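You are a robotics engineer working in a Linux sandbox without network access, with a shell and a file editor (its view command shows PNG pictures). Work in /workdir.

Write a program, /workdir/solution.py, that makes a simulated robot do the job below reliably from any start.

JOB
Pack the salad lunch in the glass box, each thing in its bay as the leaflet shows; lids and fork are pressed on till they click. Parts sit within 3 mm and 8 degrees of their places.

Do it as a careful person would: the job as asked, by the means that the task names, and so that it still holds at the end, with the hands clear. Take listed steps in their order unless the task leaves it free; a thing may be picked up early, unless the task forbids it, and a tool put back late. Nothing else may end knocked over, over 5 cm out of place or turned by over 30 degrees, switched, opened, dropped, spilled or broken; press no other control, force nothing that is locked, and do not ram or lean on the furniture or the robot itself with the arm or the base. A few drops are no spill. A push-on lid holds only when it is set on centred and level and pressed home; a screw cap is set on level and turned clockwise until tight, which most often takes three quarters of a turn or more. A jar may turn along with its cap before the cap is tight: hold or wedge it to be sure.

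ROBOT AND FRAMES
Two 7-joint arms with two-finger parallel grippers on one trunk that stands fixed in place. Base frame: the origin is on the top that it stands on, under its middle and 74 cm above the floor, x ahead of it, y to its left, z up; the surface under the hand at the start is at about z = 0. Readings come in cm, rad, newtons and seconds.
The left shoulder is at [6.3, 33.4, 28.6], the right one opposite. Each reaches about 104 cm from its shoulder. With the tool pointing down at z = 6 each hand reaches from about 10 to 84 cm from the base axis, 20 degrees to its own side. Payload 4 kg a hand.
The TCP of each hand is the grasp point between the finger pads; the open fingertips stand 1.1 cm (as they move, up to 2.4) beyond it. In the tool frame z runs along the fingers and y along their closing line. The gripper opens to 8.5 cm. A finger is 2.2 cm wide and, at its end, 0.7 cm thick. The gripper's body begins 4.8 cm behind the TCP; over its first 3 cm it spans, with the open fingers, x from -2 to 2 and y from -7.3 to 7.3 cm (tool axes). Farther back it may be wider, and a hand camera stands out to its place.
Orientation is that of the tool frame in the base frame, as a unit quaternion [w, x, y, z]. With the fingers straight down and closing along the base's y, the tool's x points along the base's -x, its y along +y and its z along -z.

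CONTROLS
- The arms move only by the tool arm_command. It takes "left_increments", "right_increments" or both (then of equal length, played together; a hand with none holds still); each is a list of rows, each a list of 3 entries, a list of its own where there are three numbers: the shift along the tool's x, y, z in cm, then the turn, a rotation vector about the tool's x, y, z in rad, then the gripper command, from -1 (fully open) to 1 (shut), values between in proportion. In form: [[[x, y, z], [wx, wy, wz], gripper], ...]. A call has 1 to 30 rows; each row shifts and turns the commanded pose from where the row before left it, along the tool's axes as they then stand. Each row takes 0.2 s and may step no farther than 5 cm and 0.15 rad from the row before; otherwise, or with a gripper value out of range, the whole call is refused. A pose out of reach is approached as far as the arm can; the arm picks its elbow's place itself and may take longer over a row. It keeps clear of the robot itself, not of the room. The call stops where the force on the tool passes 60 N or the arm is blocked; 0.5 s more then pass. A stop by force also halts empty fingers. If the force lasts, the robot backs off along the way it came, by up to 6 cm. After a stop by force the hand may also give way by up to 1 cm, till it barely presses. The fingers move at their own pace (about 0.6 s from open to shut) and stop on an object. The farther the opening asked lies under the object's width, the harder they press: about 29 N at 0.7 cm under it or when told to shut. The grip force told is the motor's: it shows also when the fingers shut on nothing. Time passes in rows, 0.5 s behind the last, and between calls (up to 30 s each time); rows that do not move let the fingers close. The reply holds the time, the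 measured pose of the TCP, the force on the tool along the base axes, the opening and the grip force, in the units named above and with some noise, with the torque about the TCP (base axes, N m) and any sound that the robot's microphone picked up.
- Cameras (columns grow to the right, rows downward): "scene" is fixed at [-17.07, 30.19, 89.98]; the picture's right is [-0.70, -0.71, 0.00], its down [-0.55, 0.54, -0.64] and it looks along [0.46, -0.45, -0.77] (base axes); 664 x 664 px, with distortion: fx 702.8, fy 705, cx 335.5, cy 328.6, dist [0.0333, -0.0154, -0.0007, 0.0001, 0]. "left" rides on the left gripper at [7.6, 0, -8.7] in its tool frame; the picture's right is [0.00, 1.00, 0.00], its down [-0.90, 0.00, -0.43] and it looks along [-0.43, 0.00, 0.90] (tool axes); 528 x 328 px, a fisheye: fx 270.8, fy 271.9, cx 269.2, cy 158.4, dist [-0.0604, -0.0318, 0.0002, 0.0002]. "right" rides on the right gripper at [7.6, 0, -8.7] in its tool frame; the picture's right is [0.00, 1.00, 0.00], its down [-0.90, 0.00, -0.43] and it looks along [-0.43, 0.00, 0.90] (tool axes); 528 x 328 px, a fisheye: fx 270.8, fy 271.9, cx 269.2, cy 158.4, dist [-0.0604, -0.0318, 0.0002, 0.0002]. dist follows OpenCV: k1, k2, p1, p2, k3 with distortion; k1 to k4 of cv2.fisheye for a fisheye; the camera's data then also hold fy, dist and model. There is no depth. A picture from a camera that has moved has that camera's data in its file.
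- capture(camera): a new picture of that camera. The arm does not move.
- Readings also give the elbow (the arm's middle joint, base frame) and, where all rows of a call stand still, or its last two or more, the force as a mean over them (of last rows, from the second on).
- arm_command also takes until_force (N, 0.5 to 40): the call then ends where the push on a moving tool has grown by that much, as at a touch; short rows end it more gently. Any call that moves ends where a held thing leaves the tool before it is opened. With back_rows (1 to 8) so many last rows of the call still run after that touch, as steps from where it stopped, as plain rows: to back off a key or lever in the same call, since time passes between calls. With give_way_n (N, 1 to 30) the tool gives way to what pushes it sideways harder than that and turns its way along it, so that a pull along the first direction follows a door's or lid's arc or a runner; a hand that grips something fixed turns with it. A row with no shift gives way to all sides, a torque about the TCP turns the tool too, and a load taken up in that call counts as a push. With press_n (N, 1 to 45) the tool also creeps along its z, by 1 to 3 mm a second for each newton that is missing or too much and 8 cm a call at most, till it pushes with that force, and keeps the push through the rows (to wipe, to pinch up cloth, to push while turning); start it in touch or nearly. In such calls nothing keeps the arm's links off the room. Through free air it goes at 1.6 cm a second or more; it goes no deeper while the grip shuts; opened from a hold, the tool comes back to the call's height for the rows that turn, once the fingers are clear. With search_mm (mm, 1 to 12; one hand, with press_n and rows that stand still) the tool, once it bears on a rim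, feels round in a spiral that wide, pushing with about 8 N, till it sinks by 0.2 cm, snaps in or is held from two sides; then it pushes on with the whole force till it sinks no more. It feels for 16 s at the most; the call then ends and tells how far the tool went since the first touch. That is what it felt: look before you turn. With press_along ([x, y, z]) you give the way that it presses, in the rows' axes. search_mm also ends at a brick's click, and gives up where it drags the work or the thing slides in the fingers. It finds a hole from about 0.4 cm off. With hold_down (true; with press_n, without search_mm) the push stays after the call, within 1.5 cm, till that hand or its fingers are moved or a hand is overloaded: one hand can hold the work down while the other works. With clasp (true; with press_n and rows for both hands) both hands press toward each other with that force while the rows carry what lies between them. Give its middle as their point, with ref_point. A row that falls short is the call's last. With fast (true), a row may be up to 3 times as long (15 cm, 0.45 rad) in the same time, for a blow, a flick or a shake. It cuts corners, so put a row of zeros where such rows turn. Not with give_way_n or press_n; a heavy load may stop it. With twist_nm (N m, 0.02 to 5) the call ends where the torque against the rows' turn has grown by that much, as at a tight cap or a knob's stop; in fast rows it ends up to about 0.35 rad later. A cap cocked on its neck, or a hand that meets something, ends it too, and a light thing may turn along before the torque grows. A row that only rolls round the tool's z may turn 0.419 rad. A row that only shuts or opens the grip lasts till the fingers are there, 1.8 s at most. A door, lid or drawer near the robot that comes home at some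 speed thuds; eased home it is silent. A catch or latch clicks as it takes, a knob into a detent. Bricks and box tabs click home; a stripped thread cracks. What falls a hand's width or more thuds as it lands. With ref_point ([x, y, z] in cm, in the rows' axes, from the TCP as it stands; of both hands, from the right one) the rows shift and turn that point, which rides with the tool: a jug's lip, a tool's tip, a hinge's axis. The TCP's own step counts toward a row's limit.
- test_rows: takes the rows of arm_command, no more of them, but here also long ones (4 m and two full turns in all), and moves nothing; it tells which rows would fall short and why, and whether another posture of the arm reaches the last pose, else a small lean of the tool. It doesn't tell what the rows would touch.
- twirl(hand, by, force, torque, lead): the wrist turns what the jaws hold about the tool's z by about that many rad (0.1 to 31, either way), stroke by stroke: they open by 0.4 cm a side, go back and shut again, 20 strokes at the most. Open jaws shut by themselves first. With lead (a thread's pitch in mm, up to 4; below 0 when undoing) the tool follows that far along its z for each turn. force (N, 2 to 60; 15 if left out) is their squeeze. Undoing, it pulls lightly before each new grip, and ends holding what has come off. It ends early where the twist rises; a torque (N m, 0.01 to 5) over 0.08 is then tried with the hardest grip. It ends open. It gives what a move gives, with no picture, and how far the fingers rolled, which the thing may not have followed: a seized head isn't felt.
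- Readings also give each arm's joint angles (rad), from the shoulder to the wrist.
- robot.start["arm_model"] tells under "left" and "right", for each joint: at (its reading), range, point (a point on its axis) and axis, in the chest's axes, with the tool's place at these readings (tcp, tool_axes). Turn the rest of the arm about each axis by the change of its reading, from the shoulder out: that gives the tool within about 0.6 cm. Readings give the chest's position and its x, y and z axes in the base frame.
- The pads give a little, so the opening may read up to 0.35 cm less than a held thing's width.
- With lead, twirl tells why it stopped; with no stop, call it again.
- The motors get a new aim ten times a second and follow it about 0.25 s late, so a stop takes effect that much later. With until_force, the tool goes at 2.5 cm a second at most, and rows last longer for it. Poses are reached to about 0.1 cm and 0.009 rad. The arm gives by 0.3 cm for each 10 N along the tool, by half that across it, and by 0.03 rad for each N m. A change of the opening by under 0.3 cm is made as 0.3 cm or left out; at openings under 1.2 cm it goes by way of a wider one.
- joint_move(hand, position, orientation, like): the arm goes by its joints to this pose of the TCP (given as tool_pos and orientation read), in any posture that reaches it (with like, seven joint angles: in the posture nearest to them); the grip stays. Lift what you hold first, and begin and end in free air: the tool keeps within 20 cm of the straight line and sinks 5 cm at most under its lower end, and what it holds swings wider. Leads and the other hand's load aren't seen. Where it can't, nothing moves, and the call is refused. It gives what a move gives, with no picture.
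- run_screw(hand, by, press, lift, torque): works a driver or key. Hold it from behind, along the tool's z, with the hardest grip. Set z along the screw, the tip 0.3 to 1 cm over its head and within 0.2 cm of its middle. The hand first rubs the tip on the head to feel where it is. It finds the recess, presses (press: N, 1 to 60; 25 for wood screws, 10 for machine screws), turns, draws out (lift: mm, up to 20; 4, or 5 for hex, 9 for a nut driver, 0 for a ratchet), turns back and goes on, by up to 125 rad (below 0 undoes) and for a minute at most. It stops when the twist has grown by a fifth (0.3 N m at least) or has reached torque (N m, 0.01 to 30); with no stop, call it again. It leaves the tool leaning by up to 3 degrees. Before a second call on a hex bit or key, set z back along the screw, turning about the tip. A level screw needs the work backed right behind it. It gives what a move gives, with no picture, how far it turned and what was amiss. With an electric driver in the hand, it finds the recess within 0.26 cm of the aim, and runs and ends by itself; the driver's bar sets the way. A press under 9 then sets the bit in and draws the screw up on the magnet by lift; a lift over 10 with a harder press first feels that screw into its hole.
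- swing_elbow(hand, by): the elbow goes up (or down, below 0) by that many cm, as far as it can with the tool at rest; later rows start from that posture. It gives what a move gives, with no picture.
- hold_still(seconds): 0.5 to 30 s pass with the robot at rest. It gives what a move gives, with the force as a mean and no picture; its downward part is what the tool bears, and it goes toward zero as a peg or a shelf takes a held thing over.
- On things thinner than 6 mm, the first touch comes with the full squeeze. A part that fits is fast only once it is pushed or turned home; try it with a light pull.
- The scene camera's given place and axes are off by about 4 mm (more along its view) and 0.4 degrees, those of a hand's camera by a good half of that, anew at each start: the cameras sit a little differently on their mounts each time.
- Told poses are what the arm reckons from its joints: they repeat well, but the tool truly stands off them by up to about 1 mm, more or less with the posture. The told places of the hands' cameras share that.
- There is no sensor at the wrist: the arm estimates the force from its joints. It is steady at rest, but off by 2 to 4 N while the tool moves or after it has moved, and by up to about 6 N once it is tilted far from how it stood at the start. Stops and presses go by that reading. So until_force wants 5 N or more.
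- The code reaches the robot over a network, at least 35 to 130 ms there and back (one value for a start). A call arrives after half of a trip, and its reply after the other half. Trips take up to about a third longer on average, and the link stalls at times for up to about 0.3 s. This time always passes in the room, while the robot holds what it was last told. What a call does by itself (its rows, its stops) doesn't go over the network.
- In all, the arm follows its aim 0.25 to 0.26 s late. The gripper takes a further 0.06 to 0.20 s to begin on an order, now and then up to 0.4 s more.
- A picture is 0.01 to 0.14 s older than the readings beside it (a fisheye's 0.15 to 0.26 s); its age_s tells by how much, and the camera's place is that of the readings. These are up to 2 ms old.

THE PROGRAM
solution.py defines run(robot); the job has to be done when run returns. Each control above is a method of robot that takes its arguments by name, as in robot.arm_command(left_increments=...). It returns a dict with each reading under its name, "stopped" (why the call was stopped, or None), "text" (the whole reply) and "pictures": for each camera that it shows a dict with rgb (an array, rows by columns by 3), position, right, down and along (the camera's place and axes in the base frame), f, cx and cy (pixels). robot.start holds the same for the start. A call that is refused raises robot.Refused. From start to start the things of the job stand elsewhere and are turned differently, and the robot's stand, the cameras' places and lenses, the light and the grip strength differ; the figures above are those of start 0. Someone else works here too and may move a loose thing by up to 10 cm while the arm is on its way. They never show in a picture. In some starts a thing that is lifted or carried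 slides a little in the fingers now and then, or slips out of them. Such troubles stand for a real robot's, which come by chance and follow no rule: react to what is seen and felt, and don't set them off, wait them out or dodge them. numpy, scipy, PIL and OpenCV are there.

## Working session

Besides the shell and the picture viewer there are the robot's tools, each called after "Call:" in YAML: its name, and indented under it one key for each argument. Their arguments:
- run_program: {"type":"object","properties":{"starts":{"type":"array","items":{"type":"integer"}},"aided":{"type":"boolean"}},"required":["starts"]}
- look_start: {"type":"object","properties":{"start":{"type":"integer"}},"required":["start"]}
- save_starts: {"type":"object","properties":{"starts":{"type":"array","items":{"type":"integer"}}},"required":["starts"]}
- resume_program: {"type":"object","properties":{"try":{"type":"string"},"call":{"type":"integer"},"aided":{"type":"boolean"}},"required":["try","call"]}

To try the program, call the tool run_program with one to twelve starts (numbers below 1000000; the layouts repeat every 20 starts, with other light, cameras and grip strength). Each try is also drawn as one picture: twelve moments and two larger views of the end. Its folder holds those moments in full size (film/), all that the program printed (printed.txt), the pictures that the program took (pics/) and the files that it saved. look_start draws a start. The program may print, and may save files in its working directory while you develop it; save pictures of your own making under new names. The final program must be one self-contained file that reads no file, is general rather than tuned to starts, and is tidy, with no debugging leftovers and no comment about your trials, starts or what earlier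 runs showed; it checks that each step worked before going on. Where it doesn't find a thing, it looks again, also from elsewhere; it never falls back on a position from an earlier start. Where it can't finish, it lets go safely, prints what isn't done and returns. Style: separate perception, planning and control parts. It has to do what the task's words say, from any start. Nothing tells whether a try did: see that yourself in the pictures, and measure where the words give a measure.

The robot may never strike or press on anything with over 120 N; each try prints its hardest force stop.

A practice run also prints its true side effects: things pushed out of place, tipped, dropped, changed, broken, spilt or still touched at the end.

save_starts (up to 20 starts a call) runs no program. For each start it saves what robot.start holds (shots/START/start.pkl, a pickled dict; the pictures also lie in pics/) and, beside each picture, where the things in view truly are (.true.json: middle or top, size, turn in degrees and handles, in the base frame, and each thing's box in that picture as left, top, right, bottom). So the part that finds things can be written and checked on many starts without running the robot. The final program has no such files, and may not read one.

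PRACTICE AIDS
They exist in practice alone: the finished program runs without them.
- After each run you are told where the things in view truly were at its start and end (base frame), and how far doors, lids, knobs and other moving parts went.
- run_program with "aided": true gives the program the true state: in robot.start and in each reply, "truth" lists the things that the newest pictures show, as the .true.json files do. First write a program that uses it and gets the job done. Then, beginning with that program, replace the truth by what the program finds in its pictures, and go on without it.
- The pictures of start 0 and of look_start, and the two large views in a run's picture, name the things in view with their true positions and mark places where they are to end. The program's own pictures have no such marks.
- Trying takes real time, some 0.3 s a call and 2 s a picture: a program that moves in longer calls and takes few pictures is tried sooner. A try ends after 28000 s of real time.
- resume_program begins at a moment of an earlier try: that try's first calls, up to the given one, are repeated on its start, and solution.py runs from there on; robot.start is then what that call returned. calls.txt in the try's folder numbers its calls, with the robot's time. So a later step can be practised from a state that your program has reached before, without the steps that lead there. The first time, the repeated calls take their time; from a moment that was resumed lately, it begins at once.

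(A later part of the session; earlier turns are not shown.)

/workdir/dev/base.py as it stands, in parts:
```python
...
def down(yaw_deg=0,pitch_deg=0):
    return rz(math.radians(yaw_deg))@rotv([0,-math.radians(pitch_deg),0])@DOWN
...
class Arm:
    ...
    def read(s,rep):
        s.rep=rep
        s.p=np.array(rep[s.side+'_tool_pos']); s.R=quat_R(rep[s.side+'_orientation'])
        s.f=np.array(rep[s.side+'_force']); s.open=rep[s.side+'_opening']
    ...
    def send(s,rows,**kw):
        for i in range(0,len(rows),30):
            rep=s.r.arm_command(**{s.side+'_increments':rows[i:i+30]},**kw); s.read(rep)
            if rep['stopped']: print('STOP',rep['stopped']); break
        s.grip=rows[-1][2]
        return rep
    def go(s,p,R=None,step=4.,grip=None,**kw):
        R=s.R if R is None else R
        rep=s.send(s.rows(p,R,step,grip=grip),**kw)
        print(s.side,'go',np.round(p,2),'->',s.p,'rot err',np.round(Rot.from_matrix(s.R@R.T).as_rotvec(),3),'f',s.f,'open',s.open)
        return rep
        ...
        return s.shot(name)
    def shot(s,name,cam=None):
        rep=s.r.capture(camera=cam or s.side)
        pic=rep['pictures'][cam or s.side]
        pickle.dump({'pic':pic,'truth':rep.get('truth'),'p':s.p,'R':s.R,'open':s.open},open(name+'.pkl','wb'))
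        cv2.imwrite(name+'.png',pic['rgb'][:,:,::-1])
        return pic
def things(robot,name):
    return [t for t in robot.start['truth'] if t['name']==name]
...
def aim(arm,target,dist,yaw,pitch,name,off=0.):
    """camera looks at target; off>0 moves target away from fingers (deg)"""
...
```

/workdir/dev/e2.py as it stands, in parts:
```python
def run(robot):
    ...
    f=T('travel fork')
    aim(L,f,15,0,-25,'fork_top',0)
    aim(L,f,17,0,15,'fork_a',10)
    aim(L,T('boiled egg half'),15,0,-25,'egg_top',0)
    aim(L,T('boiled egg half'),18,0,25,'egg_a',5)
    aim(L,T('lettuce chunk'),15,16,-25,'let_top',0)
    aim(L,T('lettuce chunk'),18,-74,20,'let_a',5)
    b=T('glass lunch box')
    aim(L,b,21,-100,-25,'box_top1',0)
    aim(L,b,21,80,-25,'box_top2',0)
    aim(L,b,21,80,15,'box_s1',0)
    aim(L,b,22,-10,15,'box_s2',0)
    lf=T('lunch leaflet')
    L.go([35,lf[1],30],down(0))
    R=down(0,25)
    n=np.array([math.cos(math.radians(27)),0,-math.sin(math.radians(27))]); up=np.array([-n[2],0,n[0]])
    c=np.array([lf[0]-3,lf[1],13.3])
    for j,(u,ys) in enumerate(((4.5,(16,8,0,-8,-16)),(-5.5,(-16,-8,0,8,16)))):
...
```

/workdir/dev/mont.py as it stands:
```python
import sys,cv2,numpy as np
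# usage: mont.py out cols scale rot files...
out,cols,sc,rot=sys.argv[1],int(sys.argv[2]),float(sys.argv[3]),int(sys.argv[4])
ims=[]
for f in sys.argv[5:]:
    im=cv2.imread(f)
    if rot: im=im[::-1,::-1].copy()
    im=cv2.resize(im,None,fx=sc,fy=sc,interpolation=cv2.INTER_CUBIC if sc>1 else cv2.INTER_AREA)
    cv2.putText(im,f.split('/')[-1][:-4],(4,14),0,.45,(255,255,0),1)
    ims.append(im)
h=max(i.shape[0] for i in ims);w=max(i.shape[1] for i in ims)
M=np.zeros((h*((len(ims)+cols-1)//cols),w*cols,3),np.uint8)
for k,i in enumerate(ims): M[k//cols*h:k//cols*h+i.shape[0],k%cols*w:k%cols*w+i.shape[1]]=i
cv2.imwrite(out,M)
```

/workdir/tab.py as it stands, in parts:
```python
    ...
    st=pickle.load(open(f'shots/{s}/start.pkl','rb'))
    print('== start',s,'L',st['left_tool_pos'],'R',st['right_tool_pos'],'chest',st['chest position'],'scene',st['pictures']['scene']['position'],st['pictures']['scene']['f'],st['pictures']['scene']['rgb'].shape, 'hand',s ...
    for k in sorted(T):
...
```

View /workdir/pics/a.png

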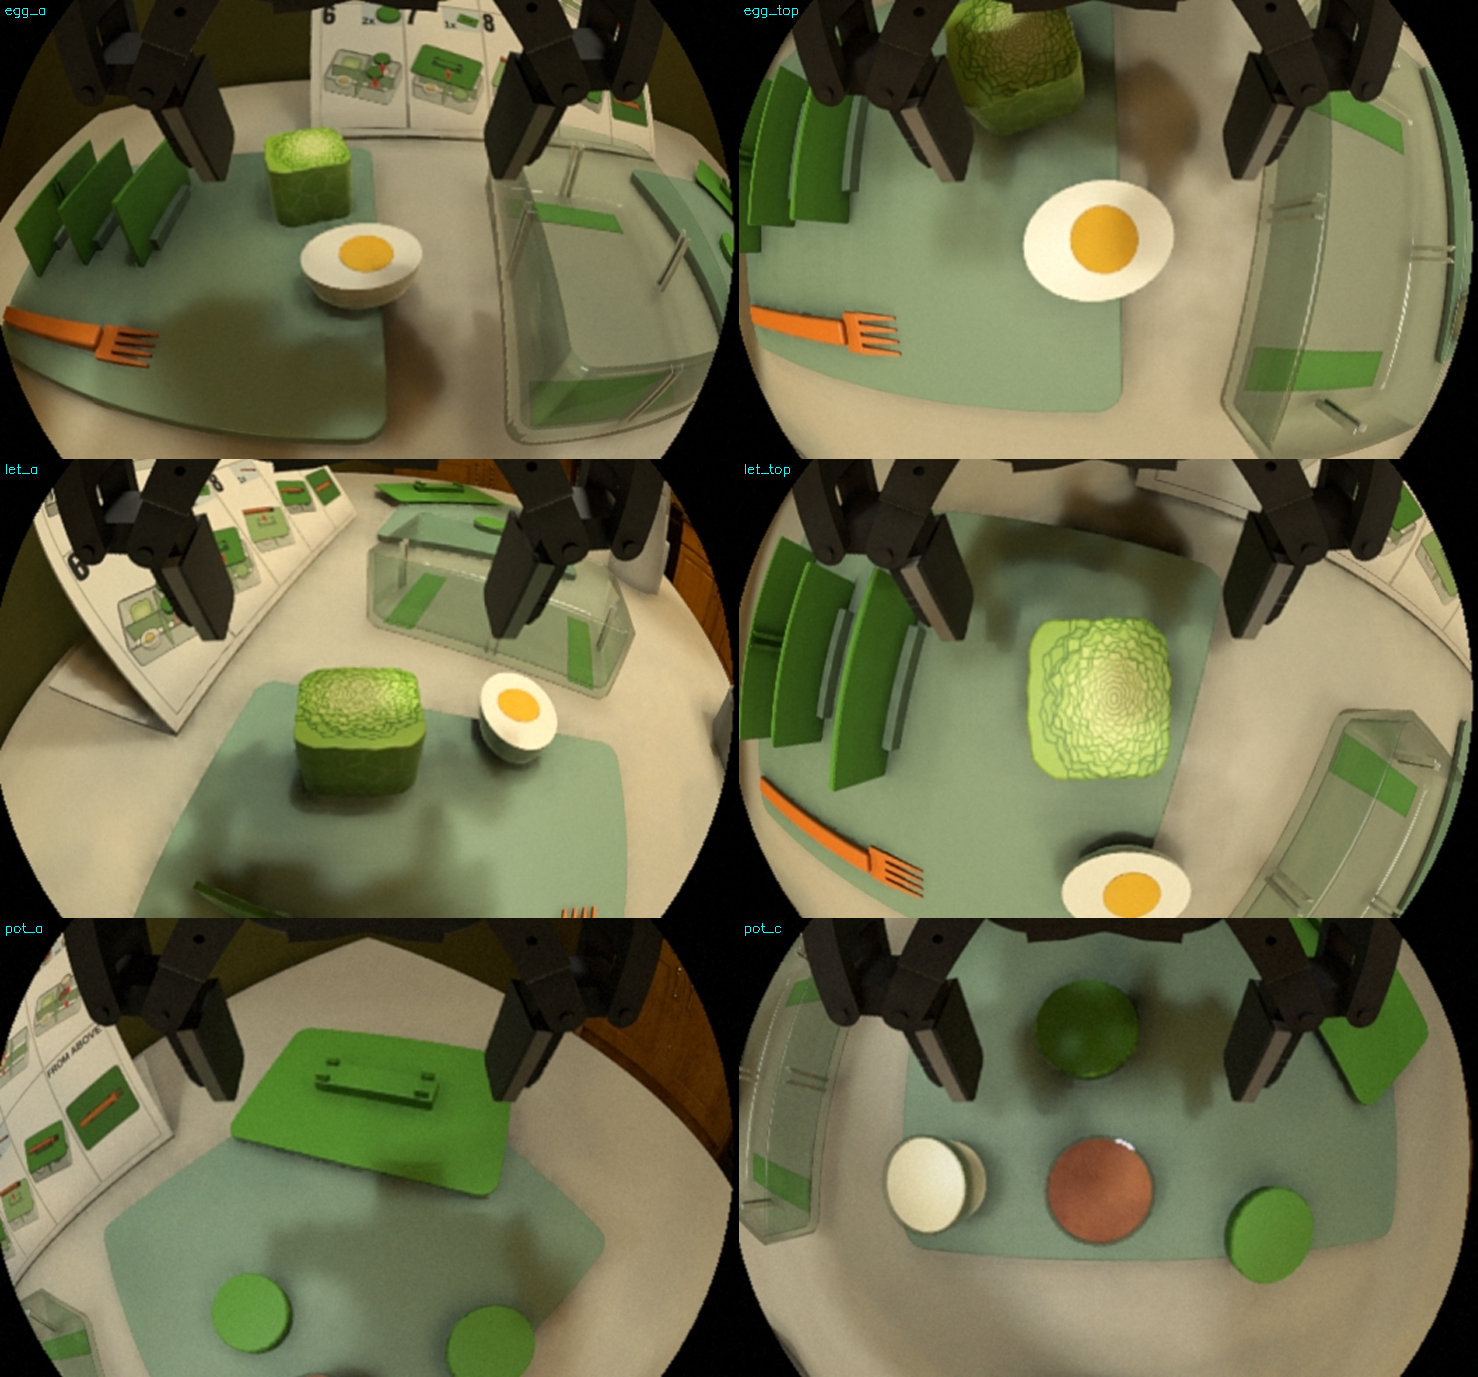

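View /workdir/pics/b.png

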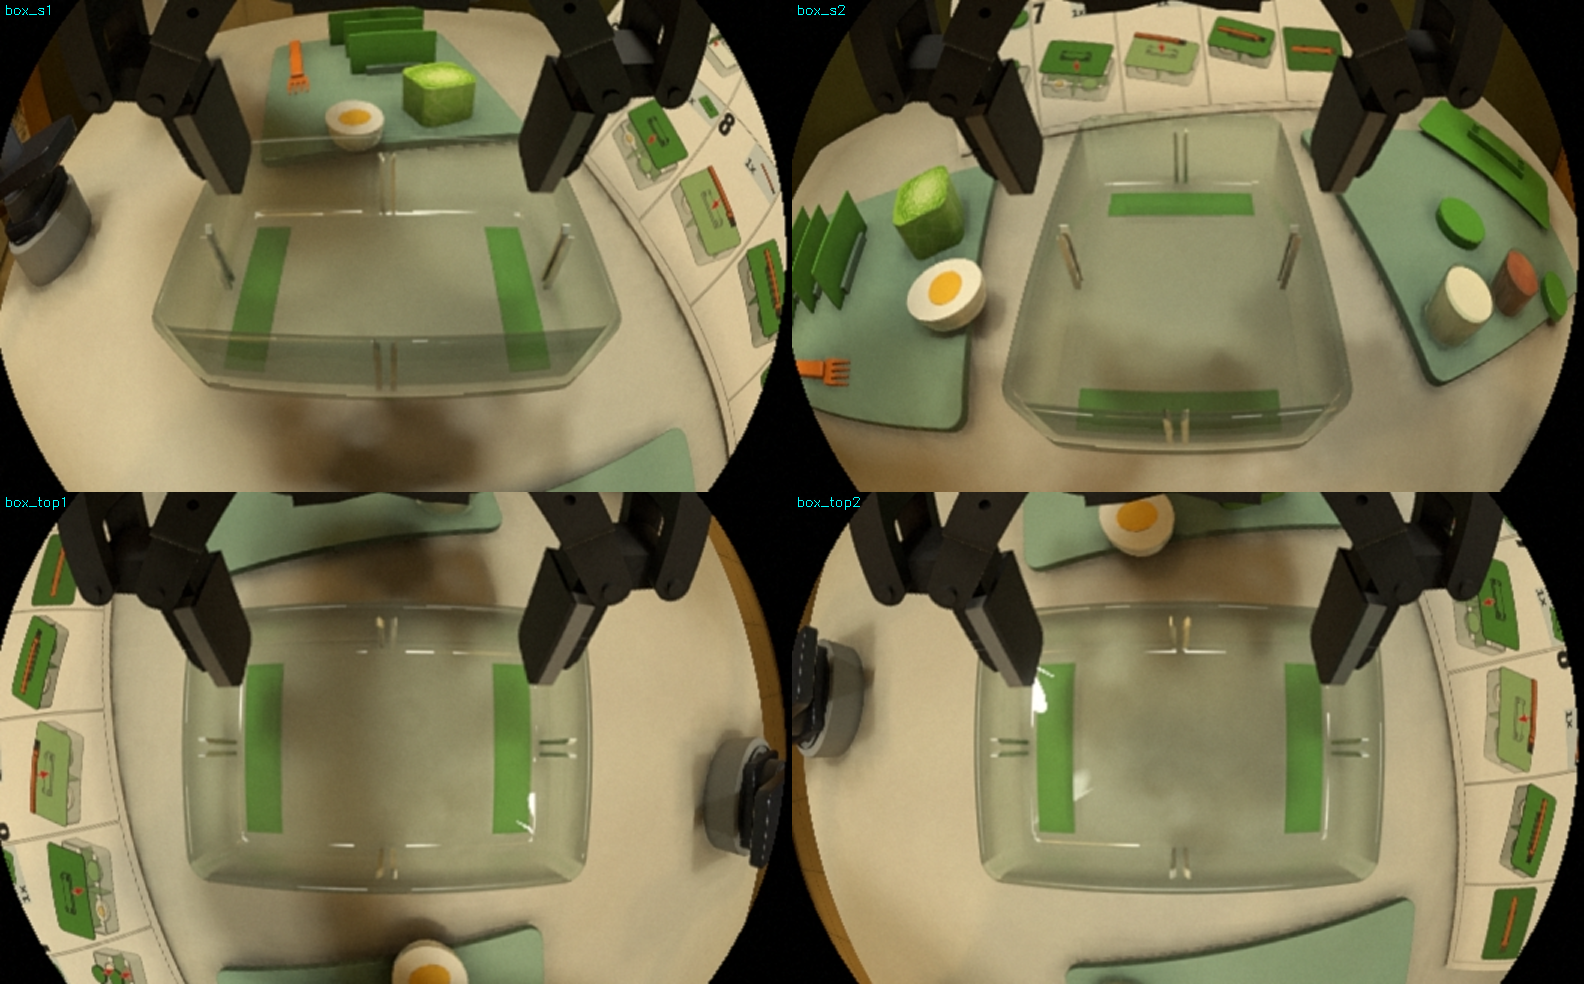

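```bash
cd /workdir/dev; cat > g.py <<'E'
import pickle, math, numpy as np, cv2
from scipy.spatial.transform import Rotation as Rot
from scipy.optimize import least_squares
from scipy.ndimage import map_coordinates
def rotv(v): return Rot.from_rotvec(v).as_matrix()
def rz(a): return rotv([0,0,a])
class V:
    def __init__(s,f):
        d=pickle.load(open(f,'rb')); s.d=d; p=d['pic']; s.rgb=p['rgb']
        R=np.array([p['right'],p['down'],p['along']]).T; u,_,vt=np.linalg.svd(R); s.R0=u@vt; s.t0=np.array(p['position'])
        s.f=np.array([p['f'],p['fy']]); s.c=np.array([p['cx'],p['cy']]); s.k=p['dist']; s.set(np.zeros(6))
    def set(s,c): s.R=s.R0@rotv(c[3:]); s.t=s.t0+s.R0@c[:3]
    def proj(s,P):
        q=(np.asarray(P)-s.t)@s.R; r=np.hypot(q[...,0],q[...,1])+1e-9; th=np.arctan2(r,q[...,2]); t2=th*th; k=s.k
        d=th*(1+t2*(k[0]+t2*(k[1]+t2*(k[2]+t2*k[3]))))
        return q[...,:2]*(d/r)[...,None]*s.f+s.c
    def ray(s,uv):
        m=(np.asarray(uv,float)-s.c)/s.f; d=np.hypot(m[...,0],m[...,1])+1e-9
        T=np.linspace(0,1.3,2000);t2=T*T;k=s.k; D=T*(1+t2*(k[0]+t2*(k[1]+t2*(k[2]+t2*k[3]))))
        th=np.interp(d,D,T)
        return np.concatenate([m*(np.sin(th)/d)[...,None],np.cos(th)[...,None]],-1)@s.R.T
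    def ortho(s,o,ex,ey,xr,yr,res):
        xs=np.arange(xr[0],xr[1],1/res); ys=np.arange(yr[1],yr[0],-1/res)
        P=np.array(o)+xs[None,:,None]*np.array(ex)+ys[:,None,None]*np.array(ey)
        uv=s.proj(P).astype(np.float32)
        return cv2.remap(s.rgb,uv[...,0],uv[...,1],cv2.INTER_CUBIC)
def grid(im,xr,yr,res,step=1,gain=1):
    im=np.clip(im.astype(float)*gain,0,255).astype(np.uint8); ov=im.copy()
    for x in np.arange(math.ceil(xr[0]/step)*step,xr[1],step):
        u=int(round((x-xr[0])*res)); cv2.line(ov,(u,0),(u,im.shape[0]),(255,0,255),1); cv2.putText(im,'%g'%x,(u+2,10),0,.35,(255,255,0),1); cv2.putText(ov,'%g'%x,(u+2,10),0,.35,(255,255,0),1)
    for y in np.arange(math.ceil(yr[0]/step)*step,yr[1],step):
        v=int(round((yr[1]-y)*res)); cv2.line(ov,(0,v),(im.shape[1],v),(255,0,255),1); cv2.putText(im,'%g'%y,(2,v-2),0,.35,(255,255,0),1); cv2.putText(ov,'%g'%y,(2,v-2),0,.35,(255,255,0),1)
    return cv2.addWeighted(im,.75,ov,.25,0)
def save(f,*rows):
    rr=[]
    for r in rows:
        h=max(i.shape[0] for i in r); rr.append(np.hstack([np.pad(i,((0,h-i.shape[0]),(0,4),(0,0))) for i in r]))
    w=max(r.shape[1] for r in rr)
    cv2.imwrite(f,np.vstack([np.pad(r,((0,4),(0,w-r.shape[1]),(0,0))) for r in rr])[:,:,::-1])
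def edges(v,F,P,N,w,mn):
    """P 3D pts, N outward 3D normals; F high inside"""
    uv=v.proj(P); T=v.proj(P+.02*N[1])-uv; n=np.stack([T[:,1],-T[:,0]],1); n/=np.linalg.norm(n,axis=1)[:,None]
    n*=np.sign(((v.proj(P+.02*N[0])-uv)*n).sum(1))[:,None]
    s=np.arange(-w-2,w+2.01,.25); S=uv[:,None]+s[None,:,None]*n[:,None]
    pr=map_coordinates(F,[S[...,1],S[...,0]],order=1,cval=np.nan)
    from scipy.ndimage import gaussian_filter1d
    g=-gaussian_filter1d(pr,4,axis=1,order=1,mode='nearest')*4
    g=np.nan_to_num(g[:,7:-7]); s=s[7:-7]; i=np.clip(g.argmax(1),1,len(s)-2); a=np.arange(len(i))
    y0,y1,y2=g[a,i-1],g[a,i],g[a,i+1]; off=s[i]+.25*np.clip(.5*(y0-y2)/(y0-2*y1+y2-1e-12),-1,1)
    return uv+off[:,None]*n,n,y1>mn
def rect(x0,x1,y0,y1,z,n=12):
    t=np.linspace(.08,.92,n)[:,None]; C=np.array([[x0,y0,z],[x1,y0,z],[x1,y1,z],[x0,y1,z]]); P=[];N=[];T=[]
    for i in range(4):
        a,b=C[i],C[(i+1)%4]; d=(b-a)/np.linalg.norm(b-a); P.append(a+t*(b-a)); T.append(np.tile(d,(n,1))); N.append(np.tile([d[1],-d[0],0],(n,1)))
    return np.vstack(P),np.vstack(N),np.vstack(T)
E
cat > ba0.py <<'E'
from g import *
vs=[V('../runs/004_start0/%s.pkl'%n) for n in ('box_top1','box_top2','box_s1','box_s2','egg_top','let_a')]+[V('../runs/003_start0/%s.pkl'%n) for n in ('box_top','box_a')]
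def model(x):
    a=rect(x[3],x[4],-x[5],x[5],x[6]);b=rect(-x[4],-x[3],-x[5],x[5],x[6]); R=rz(x[2])
    P,N,T=[np.vstack(k)@R.T for k in zip(a,b)]
    return P+[x[0],x[1],0],N,T
x=np.r_[29.4,-9.6,math.radians(170),6.9,9,5.2,.1,np.zeros(6),0,0,0]
Fs=[]
for v in vs:
    I=v.rgb.astype(float); Fs.append((I[...,1]-.5*(I[...,0]+I[...,2])))
def app(v,x):
    v.set(x[7:13]); p=v.d['pic']; v.c=np.array([p['cx'],p['cy']])+x[13:15]*FREE; v.f=np.array([p['f'],p['fy']])*(1+x[15]*FREE)
for FREE in (0,1,0):
  for w in (8,5,3,2,2):
    P,N,T=model(x); M=[]
    for v,F in zip(vs,Fs): app(v,x); M.append(edges(v,F,P,(N,T),w,2.5))
    def res(x):
        P,N,T=model(x); o=[]
        for v,(uv,n,ok) in zip(vs,M): app(v,x); o.append((((v.proj(P)-uv)*n).sum(1))[ok])
        res.o=o
        return np.concatenate(o+[x[7:10]/.3*.2,x[10:13]/.004*.2,x[13:]*.001])
    x=least_squares(res,x,loss='cauchy',f_scale=.3).x
  print(np.round(x,3),math.degrees(x[2]),[(len(o),round(float(np.median(abs(o))),2)) for o in res.o])
np.save('cal0L.npy',x)
E
python3 ba0.py
```

```text
[ 2.9437e+01 -9.5510e+00  2.9640e+00  6.4200e+00  8.7710e+00  5.1850e+00
  1.2000e-01 -1.1500e-01 -1.4000e-02  3.1900e-01 -4.0000e-03  2.0000e-03
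  3.0000e-03  0.0000e+00  0.0000e+00  0.0000e+00] 169.8292406282146 [(96, 0.15), (95, 0.15), (82, 0.53), (76, 0.1), (79, 0.85), (96, 0.15), (87, 1.23), (96, 0.09)]
[ 2.9439e+01 -9.5540e+00  2.9660e+00  6.4290e+00  8.7860e+00  5.1910e+00
  1.3300e-01 -1.3700e-01  3.7000e-02  4.0400e-01 -2.5000e-02 -3.0000e-03
  0.0000e+00 -1.5250e+00  6.0010e+00 -5.0000e-03] 169.94393385418934 [(96, 0.18), (95, 0.14), (81, 0.44), (75, 0.12), (79, 0.18), (96, 0.13), (86, 1.28), (96, 0.11)]
[ 2.9437e+01 -9.5510e+00  2.9640e+00  6.4200e+00  8.7710e+00  5.1850e+00
  1.2000e-01 -1.1500e-01 -1.7000e-02  3.2000e-01 -4.0000e-03  2.0000e-03
  3.0000e-03  0.0000e+00  0.0000e+00  0.0000e+00] 169.82231125803966 [(96, 0.15), (95, 0.15), (81, 0.54), (76, 0.1), (79, 0.83), (96, 0.15), (87, 1.23), (96, 0.1)]
```

```bash
cd /workdir/dev; cat > leaf.py <<'E'
from g import *
import glob
x=np.load('cal0L.npy')
fs=sorted(glob.glob('../runs/004_start0/leaf_??.pkl'))
t=math.radians(27); ex=np.array([0,-1,0.]); ey=np.array([math.sin(t),0,math.cos(t)])
o=np.array([55.3,-11.8,13.3])
rows=[]
for f in fs:
    v=V(f); v.set(x[7:13]); 
    n=np.cross(ex,ey)
    rows.append(cv2.resize(v.rgb[::-1,::-1],None,fx=.6,fy=.6))
save('../pics/a.png',rows[:3],rows[3:6],rows[6:9])
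E
python3 leaf.py
```

```text
(no output)
```

View /workdir/pics/a.png

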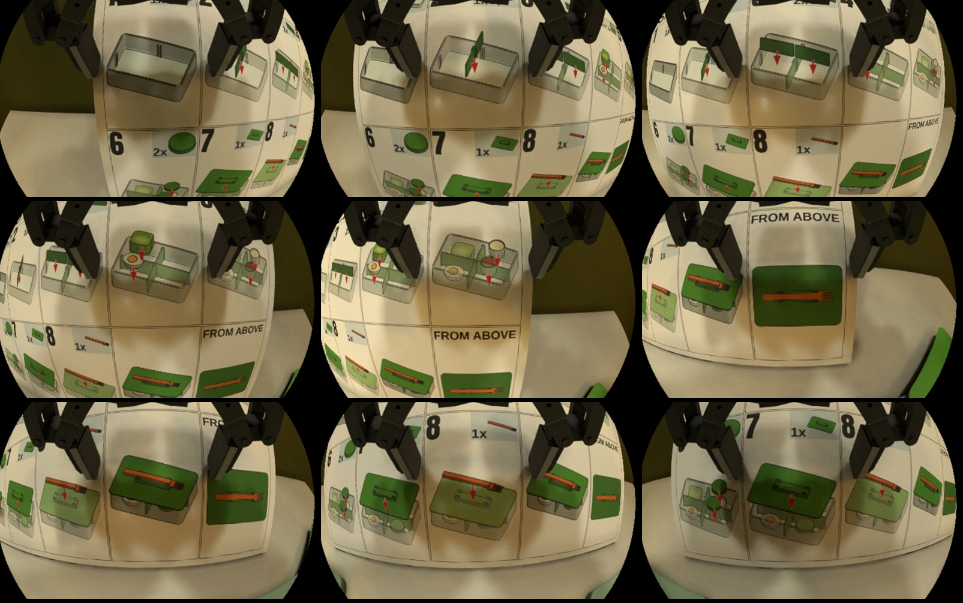

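```bash
cd /workdir/dev; cat > leaf.py <<'E'
from g import *
import glob
x=np.load('cal0L.npy')
# plane from image-to-image matches
vs={n:V(f'../runs/004_start0/leaf_{n}.pkl') for n in ['00','01','02','03','04','10','11','12','13','14']}
for v in vs.values(): v.set(x[7:13])
def plane(q):
    Rz=rz(q[1]); return np.array([q[2],-11.6,13.3]),Rz@[0,-1,0.],Rz@[math.sin(q[0]),0,math.cos(q[0])]
def hit(v,uv,q):
    o,ex,ey=plane(q); n=np.cross(ex,ey); r=v.ray(uv); P=v.t+r*(((o-v.t)@n)/(r@n))[:,None]; return np.c_[(P-o)@ex,(P-o)@ey]
q=np.array([math.radians(27),math.radians(1),55.8])
sift=cv2.SIFT_create(contrastThreshold=.02); K={}
for n,v in vs.items():
    k,d=sift.detectAndCompute(cv2.resize(cv2.cvtColor(v.rgb,cv2.COLOR_RGB2GRAY),None,fx=2,fy=2),None); K[n]=((np.array([a.pt for a in k])-.5)/2,d)
M=[]
ns=list(vs)
for a,b in list(zip(ns[1:],ns[2:]))+[('04','11'),('03','10'),('01','14'),('02','13')]:
    m=[i for i,j in cv2.BFMatcher().knnMatch(K[a][1],K[b][1],k=2) if i.distance<.75*j.distance]
    M.append((a,b,K[a][0][[i.queryIdx for i in m]],K[b][0][[i.trainIdx for i in m]]))
def res(q): return np.concatenate([(hit(vs[a],ua,q)-hit(vs[b],ub,q)).ravel() for a,b,ua,ub in M])
for fs in (1,.2,.05): q=least_squares(res,q,loss='cauchy',f_scale=fs).x
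print(np.degrees(q[:2]),q[2],(abs(res(q))<.1).mean(),len(res(q)))
o,ex,ey=plane(q)
def pan(n,cx,cy):
    im=vs[n].ortho(o+cx*ex+cy*ey,ex,ey,(-4.3,4.3),(-3.5,3.5),90).astype(float)
    bg=cv2.GaussianBlur(cv2.dilate(im,np.ones((151,151))),(0,0),40)
    return np.clip(im/bg*245,0,255).astype(np.uint8)
ims=[pan('03',8,3.3),pan('04',16,3.3),pan('14',-16,-9.7),pan('10',16,-9.7)]
pickle.dump(ims,open('panels.pkl','wb'))
save('../pics/a.png',ims[:2],ims[2:])
E
python3 leaf.py
```

```text
[29.18567205  0.93327064] 55.932546122848784 0.2430209371884347 4012
```

View /workdir/pics/a.png

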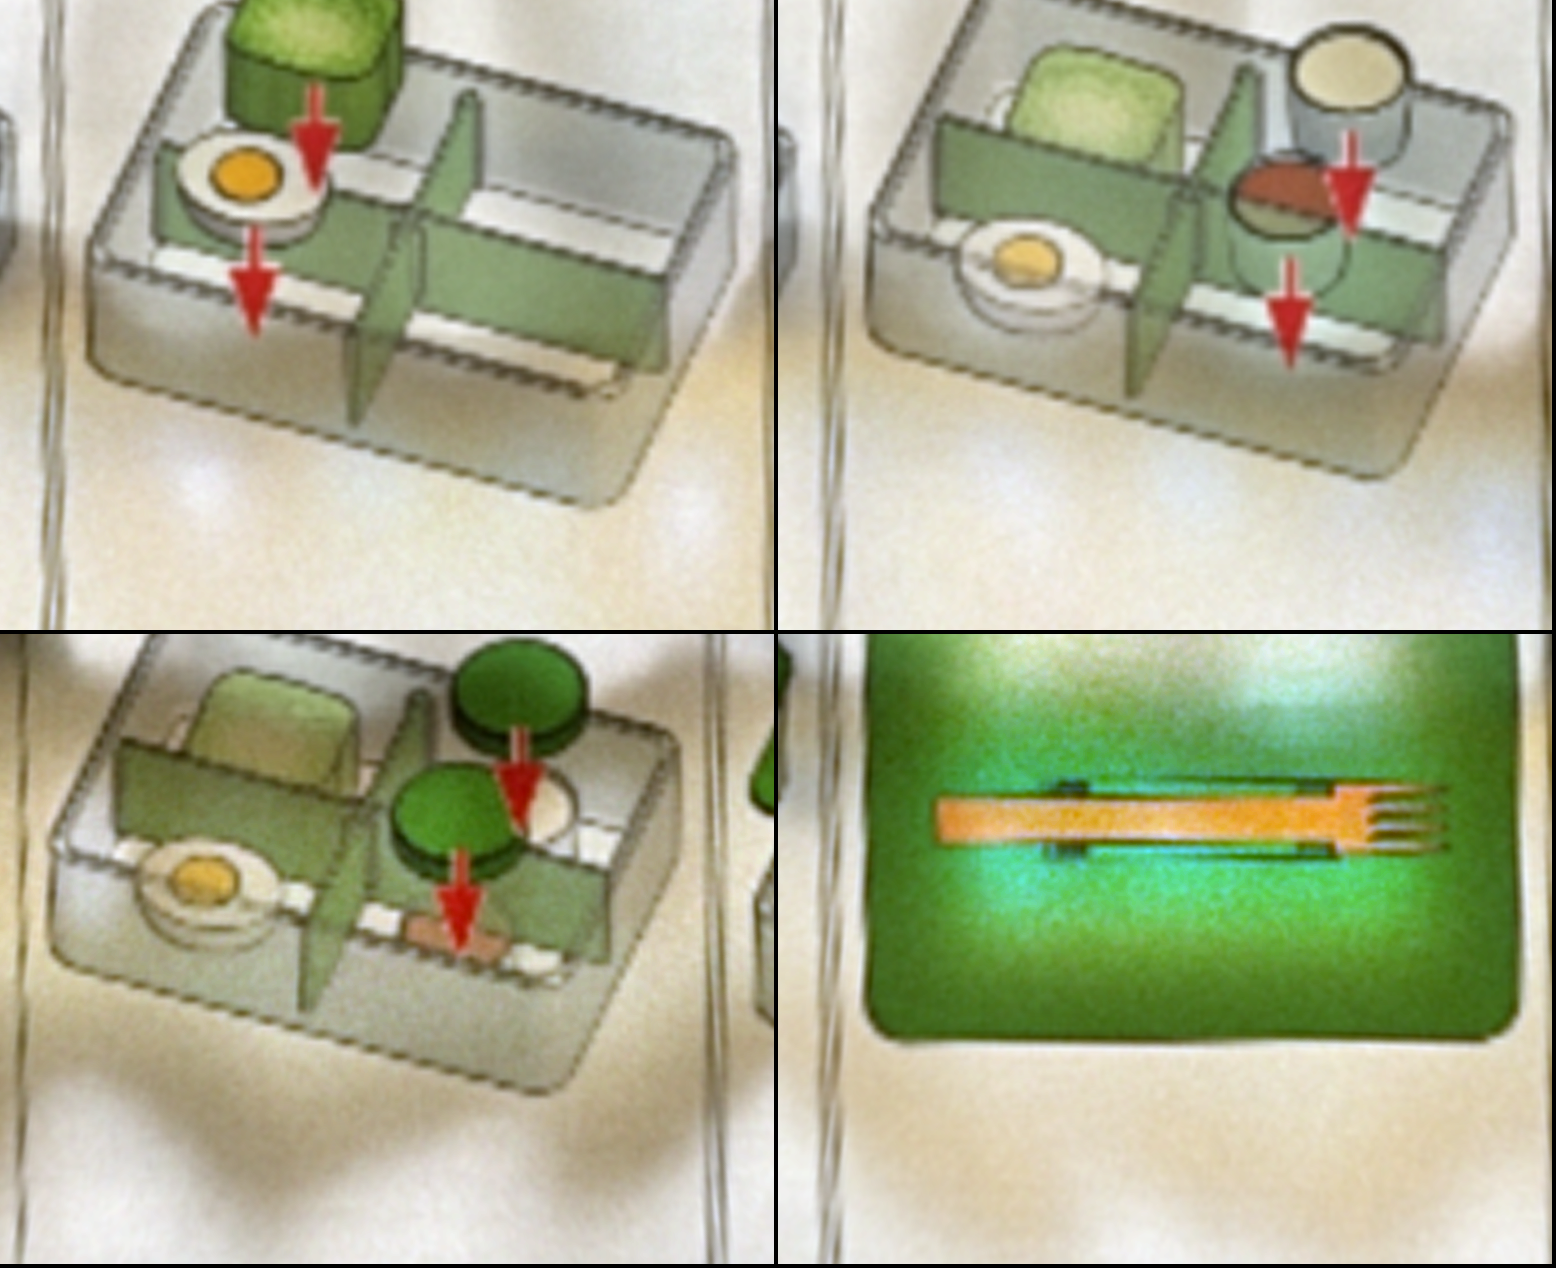

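```bash
cd /workdir/dev; sed -i 's/^        rep=s.r.capture(camera=cam or s.side)/        if wait: s.read(s.r.hold_still(seconds=.5))\n        rep=s.r.capture(camera=cam or s.side)/; s/def shot(s,name,cam=None)/def shot(s,name,cam=None,wait=True)/' base.py
cat > e3.py <<'E'
def run(robot):
    L=Arm(robot,'left'); Rr=Arm(robot,'right')
    T=lambda n,i=0: things(robot,n)[i]['centre']
    Rr.go([35,-50,35],down(0))
    b=T('glass lunch box')
    def st(tag,a):
        print(tag,a.p,np.round(Rot.from_matrix(a.R@down(0).T).as_rotvec(),4),a.rep['time'],a.f)
    L.go([30,-9,12],down(0)); st('go',L)
    for i in range(2): L.read(robot.hold_still(seconds=.5)); st('hold',L)
    for i in range(3): L.send([[[0,0,0],[0,0,0],-1]]); st('zero',L)
    for d in (.02,.02,.05,.05,-.05,-.05,.1,-.1,.3,-.3,1,-1):
        L.send([[[0,d,0],[0,0,0],-1]]); st('dy %g'%d,L)
    for d in (.003,.003,-.003,-.003,.01,-.01):
        L.send([[[0,0,0],[0,0,d],-1]]); st('rz %g'%d,L)
    for i in range(4): L.go([30,-9,12],down(0)); st('again',L)
    for i in range(8): L.send([[[0,0,.5],[0,0,0],-1]]); st('dz',L)
    L.go([30,-9,15],down(0))
    k=0
    for yaw,dist,pitch in ((-10,21,-25),(-10,21,10),(-100,21,-25),(-100,21,10),(-100,30,-10),(-10,30,0),(80,30,-10),(80,21,-25),(80,21,10),(125,21,0)):
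        aim(L,b,dist,yaw,pitch,'box%d'%k,5); k+=1
        print(L.rep['left_joint angles'],L.rep.get("left joints allow a turn about the tool's z of"))
    L.go([30,-5,25],down(90))
    Rr.go([30,-26,20],down(90,55))
    for g in (-1,-.3,0,.5,1):
        L.send([[[0,0,0],[0,0,0],g]]*3); print(g,L.open,L.rep['left_gripper_force'])
        pic=Rr.shot('side_tmp')
    L.send([[[0,0,0],[0,0,0],-1]]*3)
    L.go([30,-5,25],down(0)); Rr.shot('prof')
    L.go([30,-5,25],down(-90))
    for i,g in enumerate((-1,-.3,0,.5,1)):
        L.send([[[0,0,0],[0,0,0],g]]*3); print(g,L.open,L.rep['left_gripper_force'])
        Rr.shot('grip%d'%i); L.shot('own%d'%i,wait=False)
E
cat base.py e3.py > ../solution.py
```

```text
(no output)
```

Call:
run_program:
  starts: [0]
  aided: true

```text
start 0: the program ran to its end; ended at 129 s after 130 calls; force stops 0; side effects: none; picture: runs/005_start0/film.png
truly, at the start (base frame, cm): glass lunch box middle [29.4, -9.6, 3.2], turned 170.0 degrees; long divider middle [34.8, 28.0, 3.6], turned 1.0 degrees; short divider middle [34.9, 22.7, 3.6], turned 1.0 degrees; short divider middle [34.9, 17.4, 3.6], turned 1.0 degrees; lettuce chunk middle [37.0, 7.8, 3.1], turned 16.0 degrees; boiled egg half middle [29.4, 4.4, 2.3], turned 101.0 degrees; dressing pot middle [22.6, -25.6, 2.9], turned -91.0 degrees; bacon pot middle [22.5, -33.1, 2.9], turned -91.0 degrees; pot lid middle [19.9, -41.8, 1.8], turned -26.0 degrees; pot lid middle [29.9, -32.5, 1.8], turned 86.0 degrees; lunch box lid middle [38.6, -48.5, 2.6], turned -147.0 degrees; travel fork middle [24.5, 22.2, 1.7], turned -87.0 degrees; lunch leaflet middle [58.3, -11.8, 13.3], turned -89.0 degrees; prep board middle [31.3, -37.7, 0.6], turned -91.0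 degrees; prep board middle [32.9, 17.5, 1.1], turned -89.0 degrees
truly, at the end (base frame, cm): glass lunch box middle [29.4, -9.6, 3.2], turned 170.0 degrees; long divider middle [34.8, 28.0, 3.6], turned 1.0 degrees; short divider middle [34.9, 22.7, 3.6], turned 1.0 degrees; short divider middle [34.9, 17.4, 3.6], turned 1.0 degrees; lettuce chunk middle [37.0, 7.8, 3.1], turned 16.0 degrees; boiled egg half middle [29.4, 4.4, 2.3], turned 101.0 degrees; dressing pot middle [22.6, -25.6, 2.9], turned -91.0 degrees; bacon pot middle [22.5, -33.1, 2.9], turned -91.0 degrees; pot lid middle [19.9, -41.8, 1.8], turned -26.0 degrees; pot lid middle [29.9, -32.5, 1.8], turned 86.0 degrees; lunch box lid middle [38.6, -48.5, 2.6], turned -147.0 degrees; travel fork middle [24.5, 22.2, 1.7], turned -87.0 degrees; prep board middle [31.3, -37.7, 0.6], turned -91.0 degrees; lunch leaflet middle [58.3, -11.8, 13.3], turned -89.0 degrees; prep board middle [32.9, 17.5, 1.1], turned -89.0 degrees
09, 1.278, 1.117, 1.906, 2.986] None
left go [ 29.23 -10.2   22.86] -> [ 29.23 -10.2   22.86] rot err [0. 0. 0.] f [ 0.5 -0.3  2.3] open 8.52
left go [26.59 -9.1  22.86] -> [26.61 -9.11 22.88] rot err [-0.002  0.004  0.004] f [-0.1 -0.6 -0.1] open 8.52
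left go [26.59 -9.1  22.62] -> [26.57 -9.08 22.61] rot err [ 0.001 -0.008 -0.008] f [ 0.2 -0.6  1.5] open 8.52
[0.421, 0.888, -1.429, 1.524, 0.888, 1.492, 1.456] None
left go [26.58 -9.09 22.82] -> [26.57 -9.11 22.76] rot err [0. 0. 0.] f [ 0.3 -1.1  1.5] open 8.52
left go [29.5  -9.05 22.82] -> [29.46 -9.07 22.82] rot err [-0.004  0.008  0.003] f [ 0.   0.6 -0.3] open 8.52
left go [29.5  -9.05 22.82] -> [29.52 -8.97 22.8 ] rot err [ 0.001 -0.001  0.004] f [-0.1  0.2  0.3] open 8.52
[0.295, 0.665, -1.154, 1.621, 0.595, 1.108, 0.195] None
left go [29.52 -8.97 22.8 ] -> [29.52 -8.97 22.8 ] rot err [0. 0. 0.] f [-0.2  0.2  0.1] open 8.52
left go [30.25 -4.78 22.8 ] -> [30.35 -4.79 22.84] rot err [-0.001 -0.005  0.   ] f [-0.7  0.   0.3] open 8.52
left go [30.25 -4.78 13.04] -> [30.17 -4.76 13.05] rot err [ 0.003  0.002 -0.003] f [ 1.  -0.2  1.2] open 8.52
[0.026, 0.738, -1.096, 2.051, 0.737, 0.482, 0.234] None
left go [30.16 -4.74 15.  ] -> [30.1  -4.73 14.99] rot err [ 0.    -0.002  0.002] f [ 0.6  0.3 -0.7] open 8.52
left go [ 29.12 -11.21  15.  ] -> [ 29.15 -11.23  14.97] rot err [-0.002  0.006 -0.008] f [ 3.9 -1.1  0.5] open 8.52
left go [ 29.12 -11.21  14.06] -> [ 29.09 -11.23  14.01] rot err [ 0.006 -0.001 -0.   ] f [ 2.  -0.8  1.6] open 8.52
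[0.716, 0.876, -0.852, 1.379, 0.693, 1.365, 0.101] None
left go [ 29.12 -11.26  15.  ] -> [ 29.15 -11.27  15.02] rot err [-0.002 -0.001  0.001] f [ 0.5 -0.4  0.5] open 8.52
left go [29.24 -9.37 15.  ] -> [29.23 -9.31 14.95] rot err [0.004 0.003 0.007] f [ 0.5 -1.4  1.8] open 8.52
left go [29.24 -9.37 14.18] -> [29.25 -9.42 14.23] rot err [-0.002 -0.004 -0.003] f [-0.2 -0.5  1.2] open 8.52
[0.62, 0.705, -0.742, 1.611, 0.539, 1.035, -0.56] None
left go [30 -5 25] -> [29.93 -4.95 25.03] rot err [-0.003 -0.003 -0.003] f [ 0.9 -1.5  1.1] open 8.52
right go [ 30 -26  20] -> [ 29.89 -25.95  19.96] rot err [0.    0.011 0.006] f [ 0.6 -3.4  1.7] open 8.52
-1 8.52 0.0
-0.3 5.53 0.1
0 4.24 0.0
0.5 2.12 0.0
1 0.0 21.7
left go [30 -5 25] -> [30.06 -5.04 25.02] rot err [ 0.    -0.002  0.004] f [-0.3 -0.1  0.6] open 8.52
left go [30 -5 25] -> [29.98 -5.04 25.12] rot err [-0.004  0.004 -0.001] f [ 0.7 -0.2  2.2] open 8.52
-1 8.52 0.0
-0.3 5.53 0.0
0 4.24 0.1
0.5 2.12 0.1
1 0.0 21.6
```

```bash
cd /workdir; grep -v '^left go' runs/005_start0/printed.txt | head -42; cd dev; sed -i "s#^vs=.*#vs=[V('../runs/005_start0/box%d.pkl'%n) for n in range(10)]#; s/cal0L/cal0L5/" ba0.py; python3 ba0.py; cd ..; D=runs/005_start0; python3 dev/mont.py pics/a.png 2 1 1 $D/grip0.png $D/grip1.png $D/grip4.png $D/prof.png $D/own1.png $D/own4.png
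```

```text
right go [ 35 -50  35] -> [ 34.98 -50.05  35.01] rot err [ 0.004 -0.008  0.   ] f [ 1.  -0.3 -0.6] open 8.52
go [29.92 -8.95 11.99] [ 0.002 -0.002  0.   ] 3.6 [-0.7 -0.7 -0.9]
hold [29.95 -8.92 12.03] [0. 0. 0.] 4.8 [-0.1 -0.9 -1. ]
hold [29.95 -8.92 12.02] [0. 0. 0.] 5.9 [-0.1 -0.9 -1. ]
zero [29.95 -8.92 12.02] [0. 0. 0.] 6.8 [-0.1 -0.9 -1.1]
zero [29.95 -8.92 12.02] [0. 0. 0.] 7.6 [-0.1 -0.8 -1.1]
zero [29.95 -8.92 12.02] [0. 0. 0.] 8.4 [-0.1 -0.8 -1.1]
dy 0.02 [29.95 -8.92 12.02] [0. 0. 0.] 9.3 [-0.1 -0.8 -1.2]
dy 0.02 [29.95 -8.92 12.02] [0. 0. 0.] 10.1 [ 0.  -0.8 -1.1]
dy 0.05 [29.92 -8.85 12.01] [0. 0. 0.] 10.9 [ 0.  -0.5  0.8]
dy 0.05 [29.99 -8.79 11.98] [0. 0. 0.] 11.8 [ 2.1 -0.5  3.1]
dy -0.05 [29.92 -8.85 11.98] [0. 0. 0.] 12.6 [ 2.2 -0.2  2.2]
dy -0.05 [29.93 -8.84 11.96] [0. 0. 0.] 13.4 [ 2.2 -0.1  2.2]
dy 0.1 [29.94 -8.83 11.96] [ 0.     0.    -0.002] 14.3 [ 1.5 -0.5  1.7]
dy -0.1 [29.93 -8.84 11.96] [0. 0. 0.] 15.1 [-0.2 -1.9  0.8]
dy 0.3 [30.01 -8.61 11.94] [0. 0. 0.] 16.0 [-1.1 -1.5  0.2]
dy -0.3 [29.93 -8.86 12.  ] [0. 0. 0.] 16.8 [-0.7  1.  -0.2]
dy 1 [29.94 -7.87 11.91] [ 0.     0.    -0.002] 17.6 [ 1.5 -1.6  1.8]
dy -1 [29.89 -8.89 11.97] [0. 0. 0.] 18.5 [ 0.1 -2.   0.2]
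rz 0.003 [29.88 -8.86 11.95] [0. 0. 0.] 19.3 [ 0.  -2.   0.1]
rz 0.003 [29.96 -8.95 11.96] [ 0.    0.   -0.01] 20.2 [1.1 0.7 0.9]
rz -0.003 [29.97 -8.95 11.95] [0. 0. 0.] 21.0 [ 1.  -0.7 -1.2]
rz -0.003 [29.97 -8.95 11.95] [0. 0. 0.] 21.8 [ 1.1 -0.6 -1.4]
rz 0.01 [29.96 -8.96 11.95] [ 0.     0.    -0.008] 22.7 [-0.9 -0.5  0.4]
rz -0.01 [29.97 -8.95 11.95] [0. 0. 0.] 23.5 [-0.2 -0.7  1.4]
again [29.99 -8.95 12.05] [0. 0. 0.] 24.4 [-0.7  0.2  1.9]
again [29.99 -8.94 11.95] [0. 0. 0.] 25.2 [-0.3 -2.1  2.3]
again [30.04 -9.03 12.05] [0. 0. 0.] 26.0 [ 0.1 -0.2  1.8]
again [29.93 -9.   11.98] [0. 0. 0.] 26.9 [ 0.   0.9 -0.1]
dz [29.99 -8.99 11.53] [0. 0. 0.] 27.7 [-0.2  0.1  2.1]
dz [29.98 -9.04 10.93] [0. 0. 0.] 28.5 [1.1 0.5 1.9]
dz [29.96 -8.98 10.45] [ 0.002  0.    -0.002] 29.4 [ 0.4 -0.3  0.9]
dz [29.95 -9.05  9.97] [0. 0. 0.] 30.2 [ 2.  -0.9  1.8]
dz [29.94 -9.01  9.45] [0. 0. 0.] 31.1 [ 0.7 -0.5  1.1]
dz [29.98 -9.03  8.96] [0. 0. 0.] 31.9 [1.4 0.4 1.5]
dz [29.94 -9.02  8.49] [0. 0. 0.] 32.7 [ 0.  -2.2 -0.3]
dz [29.96 -9.    7.99] [0. 0. 0.] 33.5 [-0.8 -0.3  1.4]
[0.75, 0.911, -0.178, 1.115, -0.145, 1.457, 2.466] None
[1.199, 0.515, 0.014, 1.773, 0.202, 0.768, 1.993] None
[0.841, 1.337, -1.47, 0.979, 1.286, 2.047, 3.06] None
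[0.244, 1.3, -1.751, 1.775, 1.316, 1.524, 2.827] None
[0.569, 1.114, -1.609, 1.278, 1.117, 1.906, 2.986] None
[ 2.9419e+01 -9.5500e+00  2.9640e+00  6.4050e+00  8.7550e+00  5.1670e+00
  1.1700e-01 -8.5000e-02 -4.0000e-03  3.8100e-01 -3.0000e-03  3.0000e-03
  3.0000e-03  0.0000e+00  0.0000e+00  0.0000e+00] 169.80535678198396 [(85, 0.15), (96, 0.13), (90, 0.19), (96, 0.18), (96, 0.14), (96, 0.15), (87, 0.18), (96, 0.1), (96, 0.25), (92, 0.11)]
[ 2.9417e+01 -9.5500e+00  2.9640e+00  6.3060e+00  8.6140e+00  5.0830e+00
  1.4800e-01 -5.1000e-02  1.6000e-02  2.9600e-01 -1.0000e-02  1.2000e-02
  3.0000e-03  2.8740e+00  2.4700e+00  1.7000e-02] 169.80511300682937 [(86, 0.13), (96, 0.14), (91, 0.18), (96, 0.21), (96, 0.14), (96, 0.13), (86, 0.15), (96, 0.13), (96, 0.25), (92, 0.11)]
[ 2.9419e+01 -9.5500e+00  2.9640e+00  6.4050e+00  8.7550e+00  5.1670e+00
  1.1700e-01 -8.5000e-02 -4.0000e-03  3.8100e-01 -3.0000e-03  3.0000e-03
  3.0000e-03  0.0000e+00  0.0000e+00  0.0000e+00] 169.8053568027008 [(85, 0.15), (96, 0.13), (90, 0.19), (96, 0.18), (96, 0.14), (96, 0.15), (87, 0.18), (96, 0.1), (96, 0.25), (92, 0.11)]
```

View /workdir/pics/a.png

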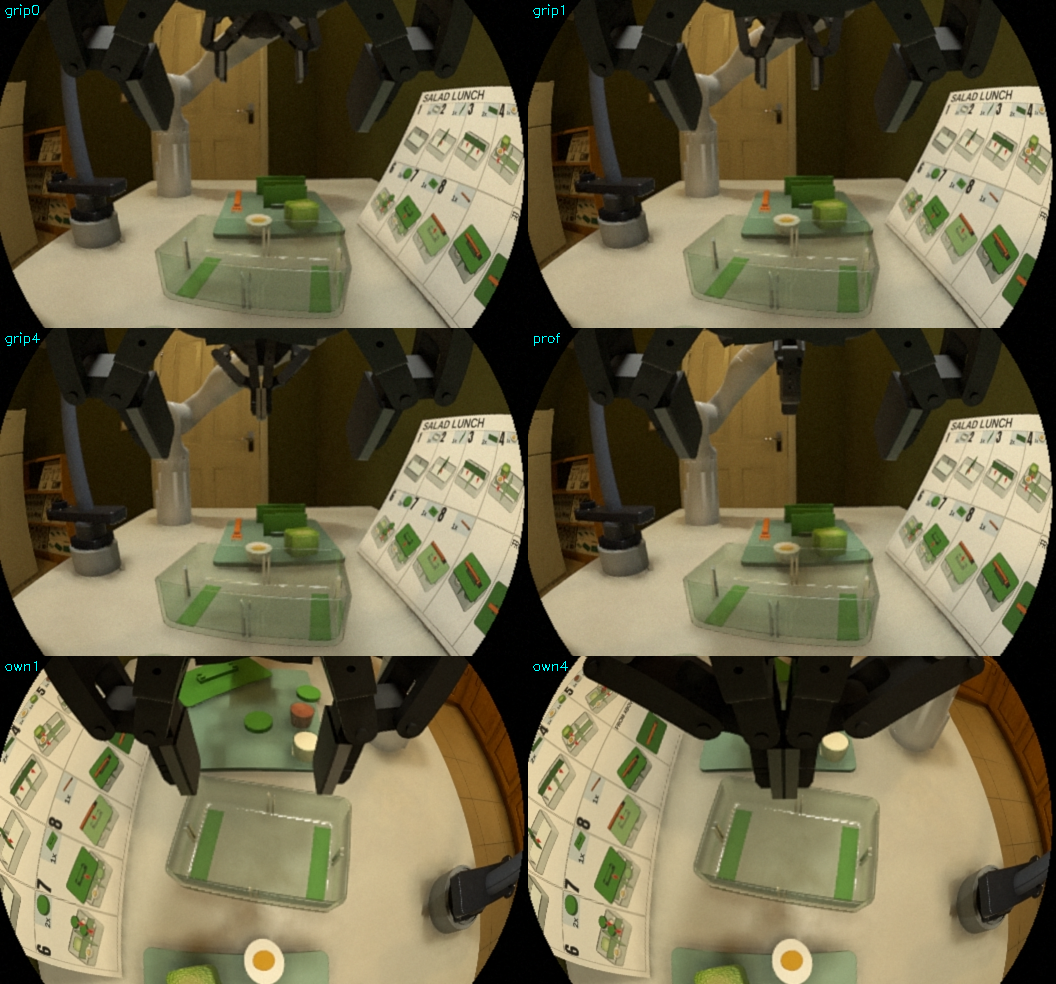

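```bash
cd /workdir/dev; cat > m1.py <<'E'
from g import *
x=np.load('cal0L5.npy'); R=rz(x[2]); o=np.r_[x[:2],0]
r1=[]
for i in (0,1,4):
    v=V('../runs/005_start0/grip%d.pkl'%i); d=pickle.load(open('../runs/005_start0/own%d.pkl'%i,'rb'))
    p,Rt=d['p'],d['R']; 
    sg=np.sign((v.t-p)@Rt[:,0])
    xr,yr=(-1,8.5),(-3.5,6)
    r1.append(grid(v.ortho(p+sg*1.1*Rt[:,0],Rt[:,1],-Rt[:,2],xr,yr,45),xr,yr,45,gain=3))
r2=[]
# ribs on end wall seen from inside, on the wall plane
for n,oo,ex,ey in (('box1',R@[-9.4,0,0],R@[0,1,0],[0,0,1]),('box8',R@[0,-6.1,0],R@[1,0,0],[0,0,1])):
    v=V('../runs/005_start0/%s.pkl'%n); v.set(x[7:13]); xr,yr=(-1.5,1.5),(-.3,7)
    im=v.ortho(o+oo,ex,ey,xr,yr,60).astype(float); im=(im-im.mean())*2.2+128
    r2.append(grid(im,xr,yr,60))
v=V('../runs/005_start0/box7.pkl'); v.set(x[7:13])
for z,xr,yr in ((5.3,(-1.5,1.5),(-7.5,-4.5)),(5.3,(8,11),(-1.5,1.5)),(6.3,(7.5,11),(4.5,8))):
    im=v.ortho(o+[0,0,z],R[:,0],R[:,1],xr,yr,100).astype(float); im=(im-im.mean())*2.2+128
    r2.append(grid(im,xr,yr,100,.5))
save('../pics/a.png',r1,r2)
E
python3 m1.py
```

```text
(no output)
```

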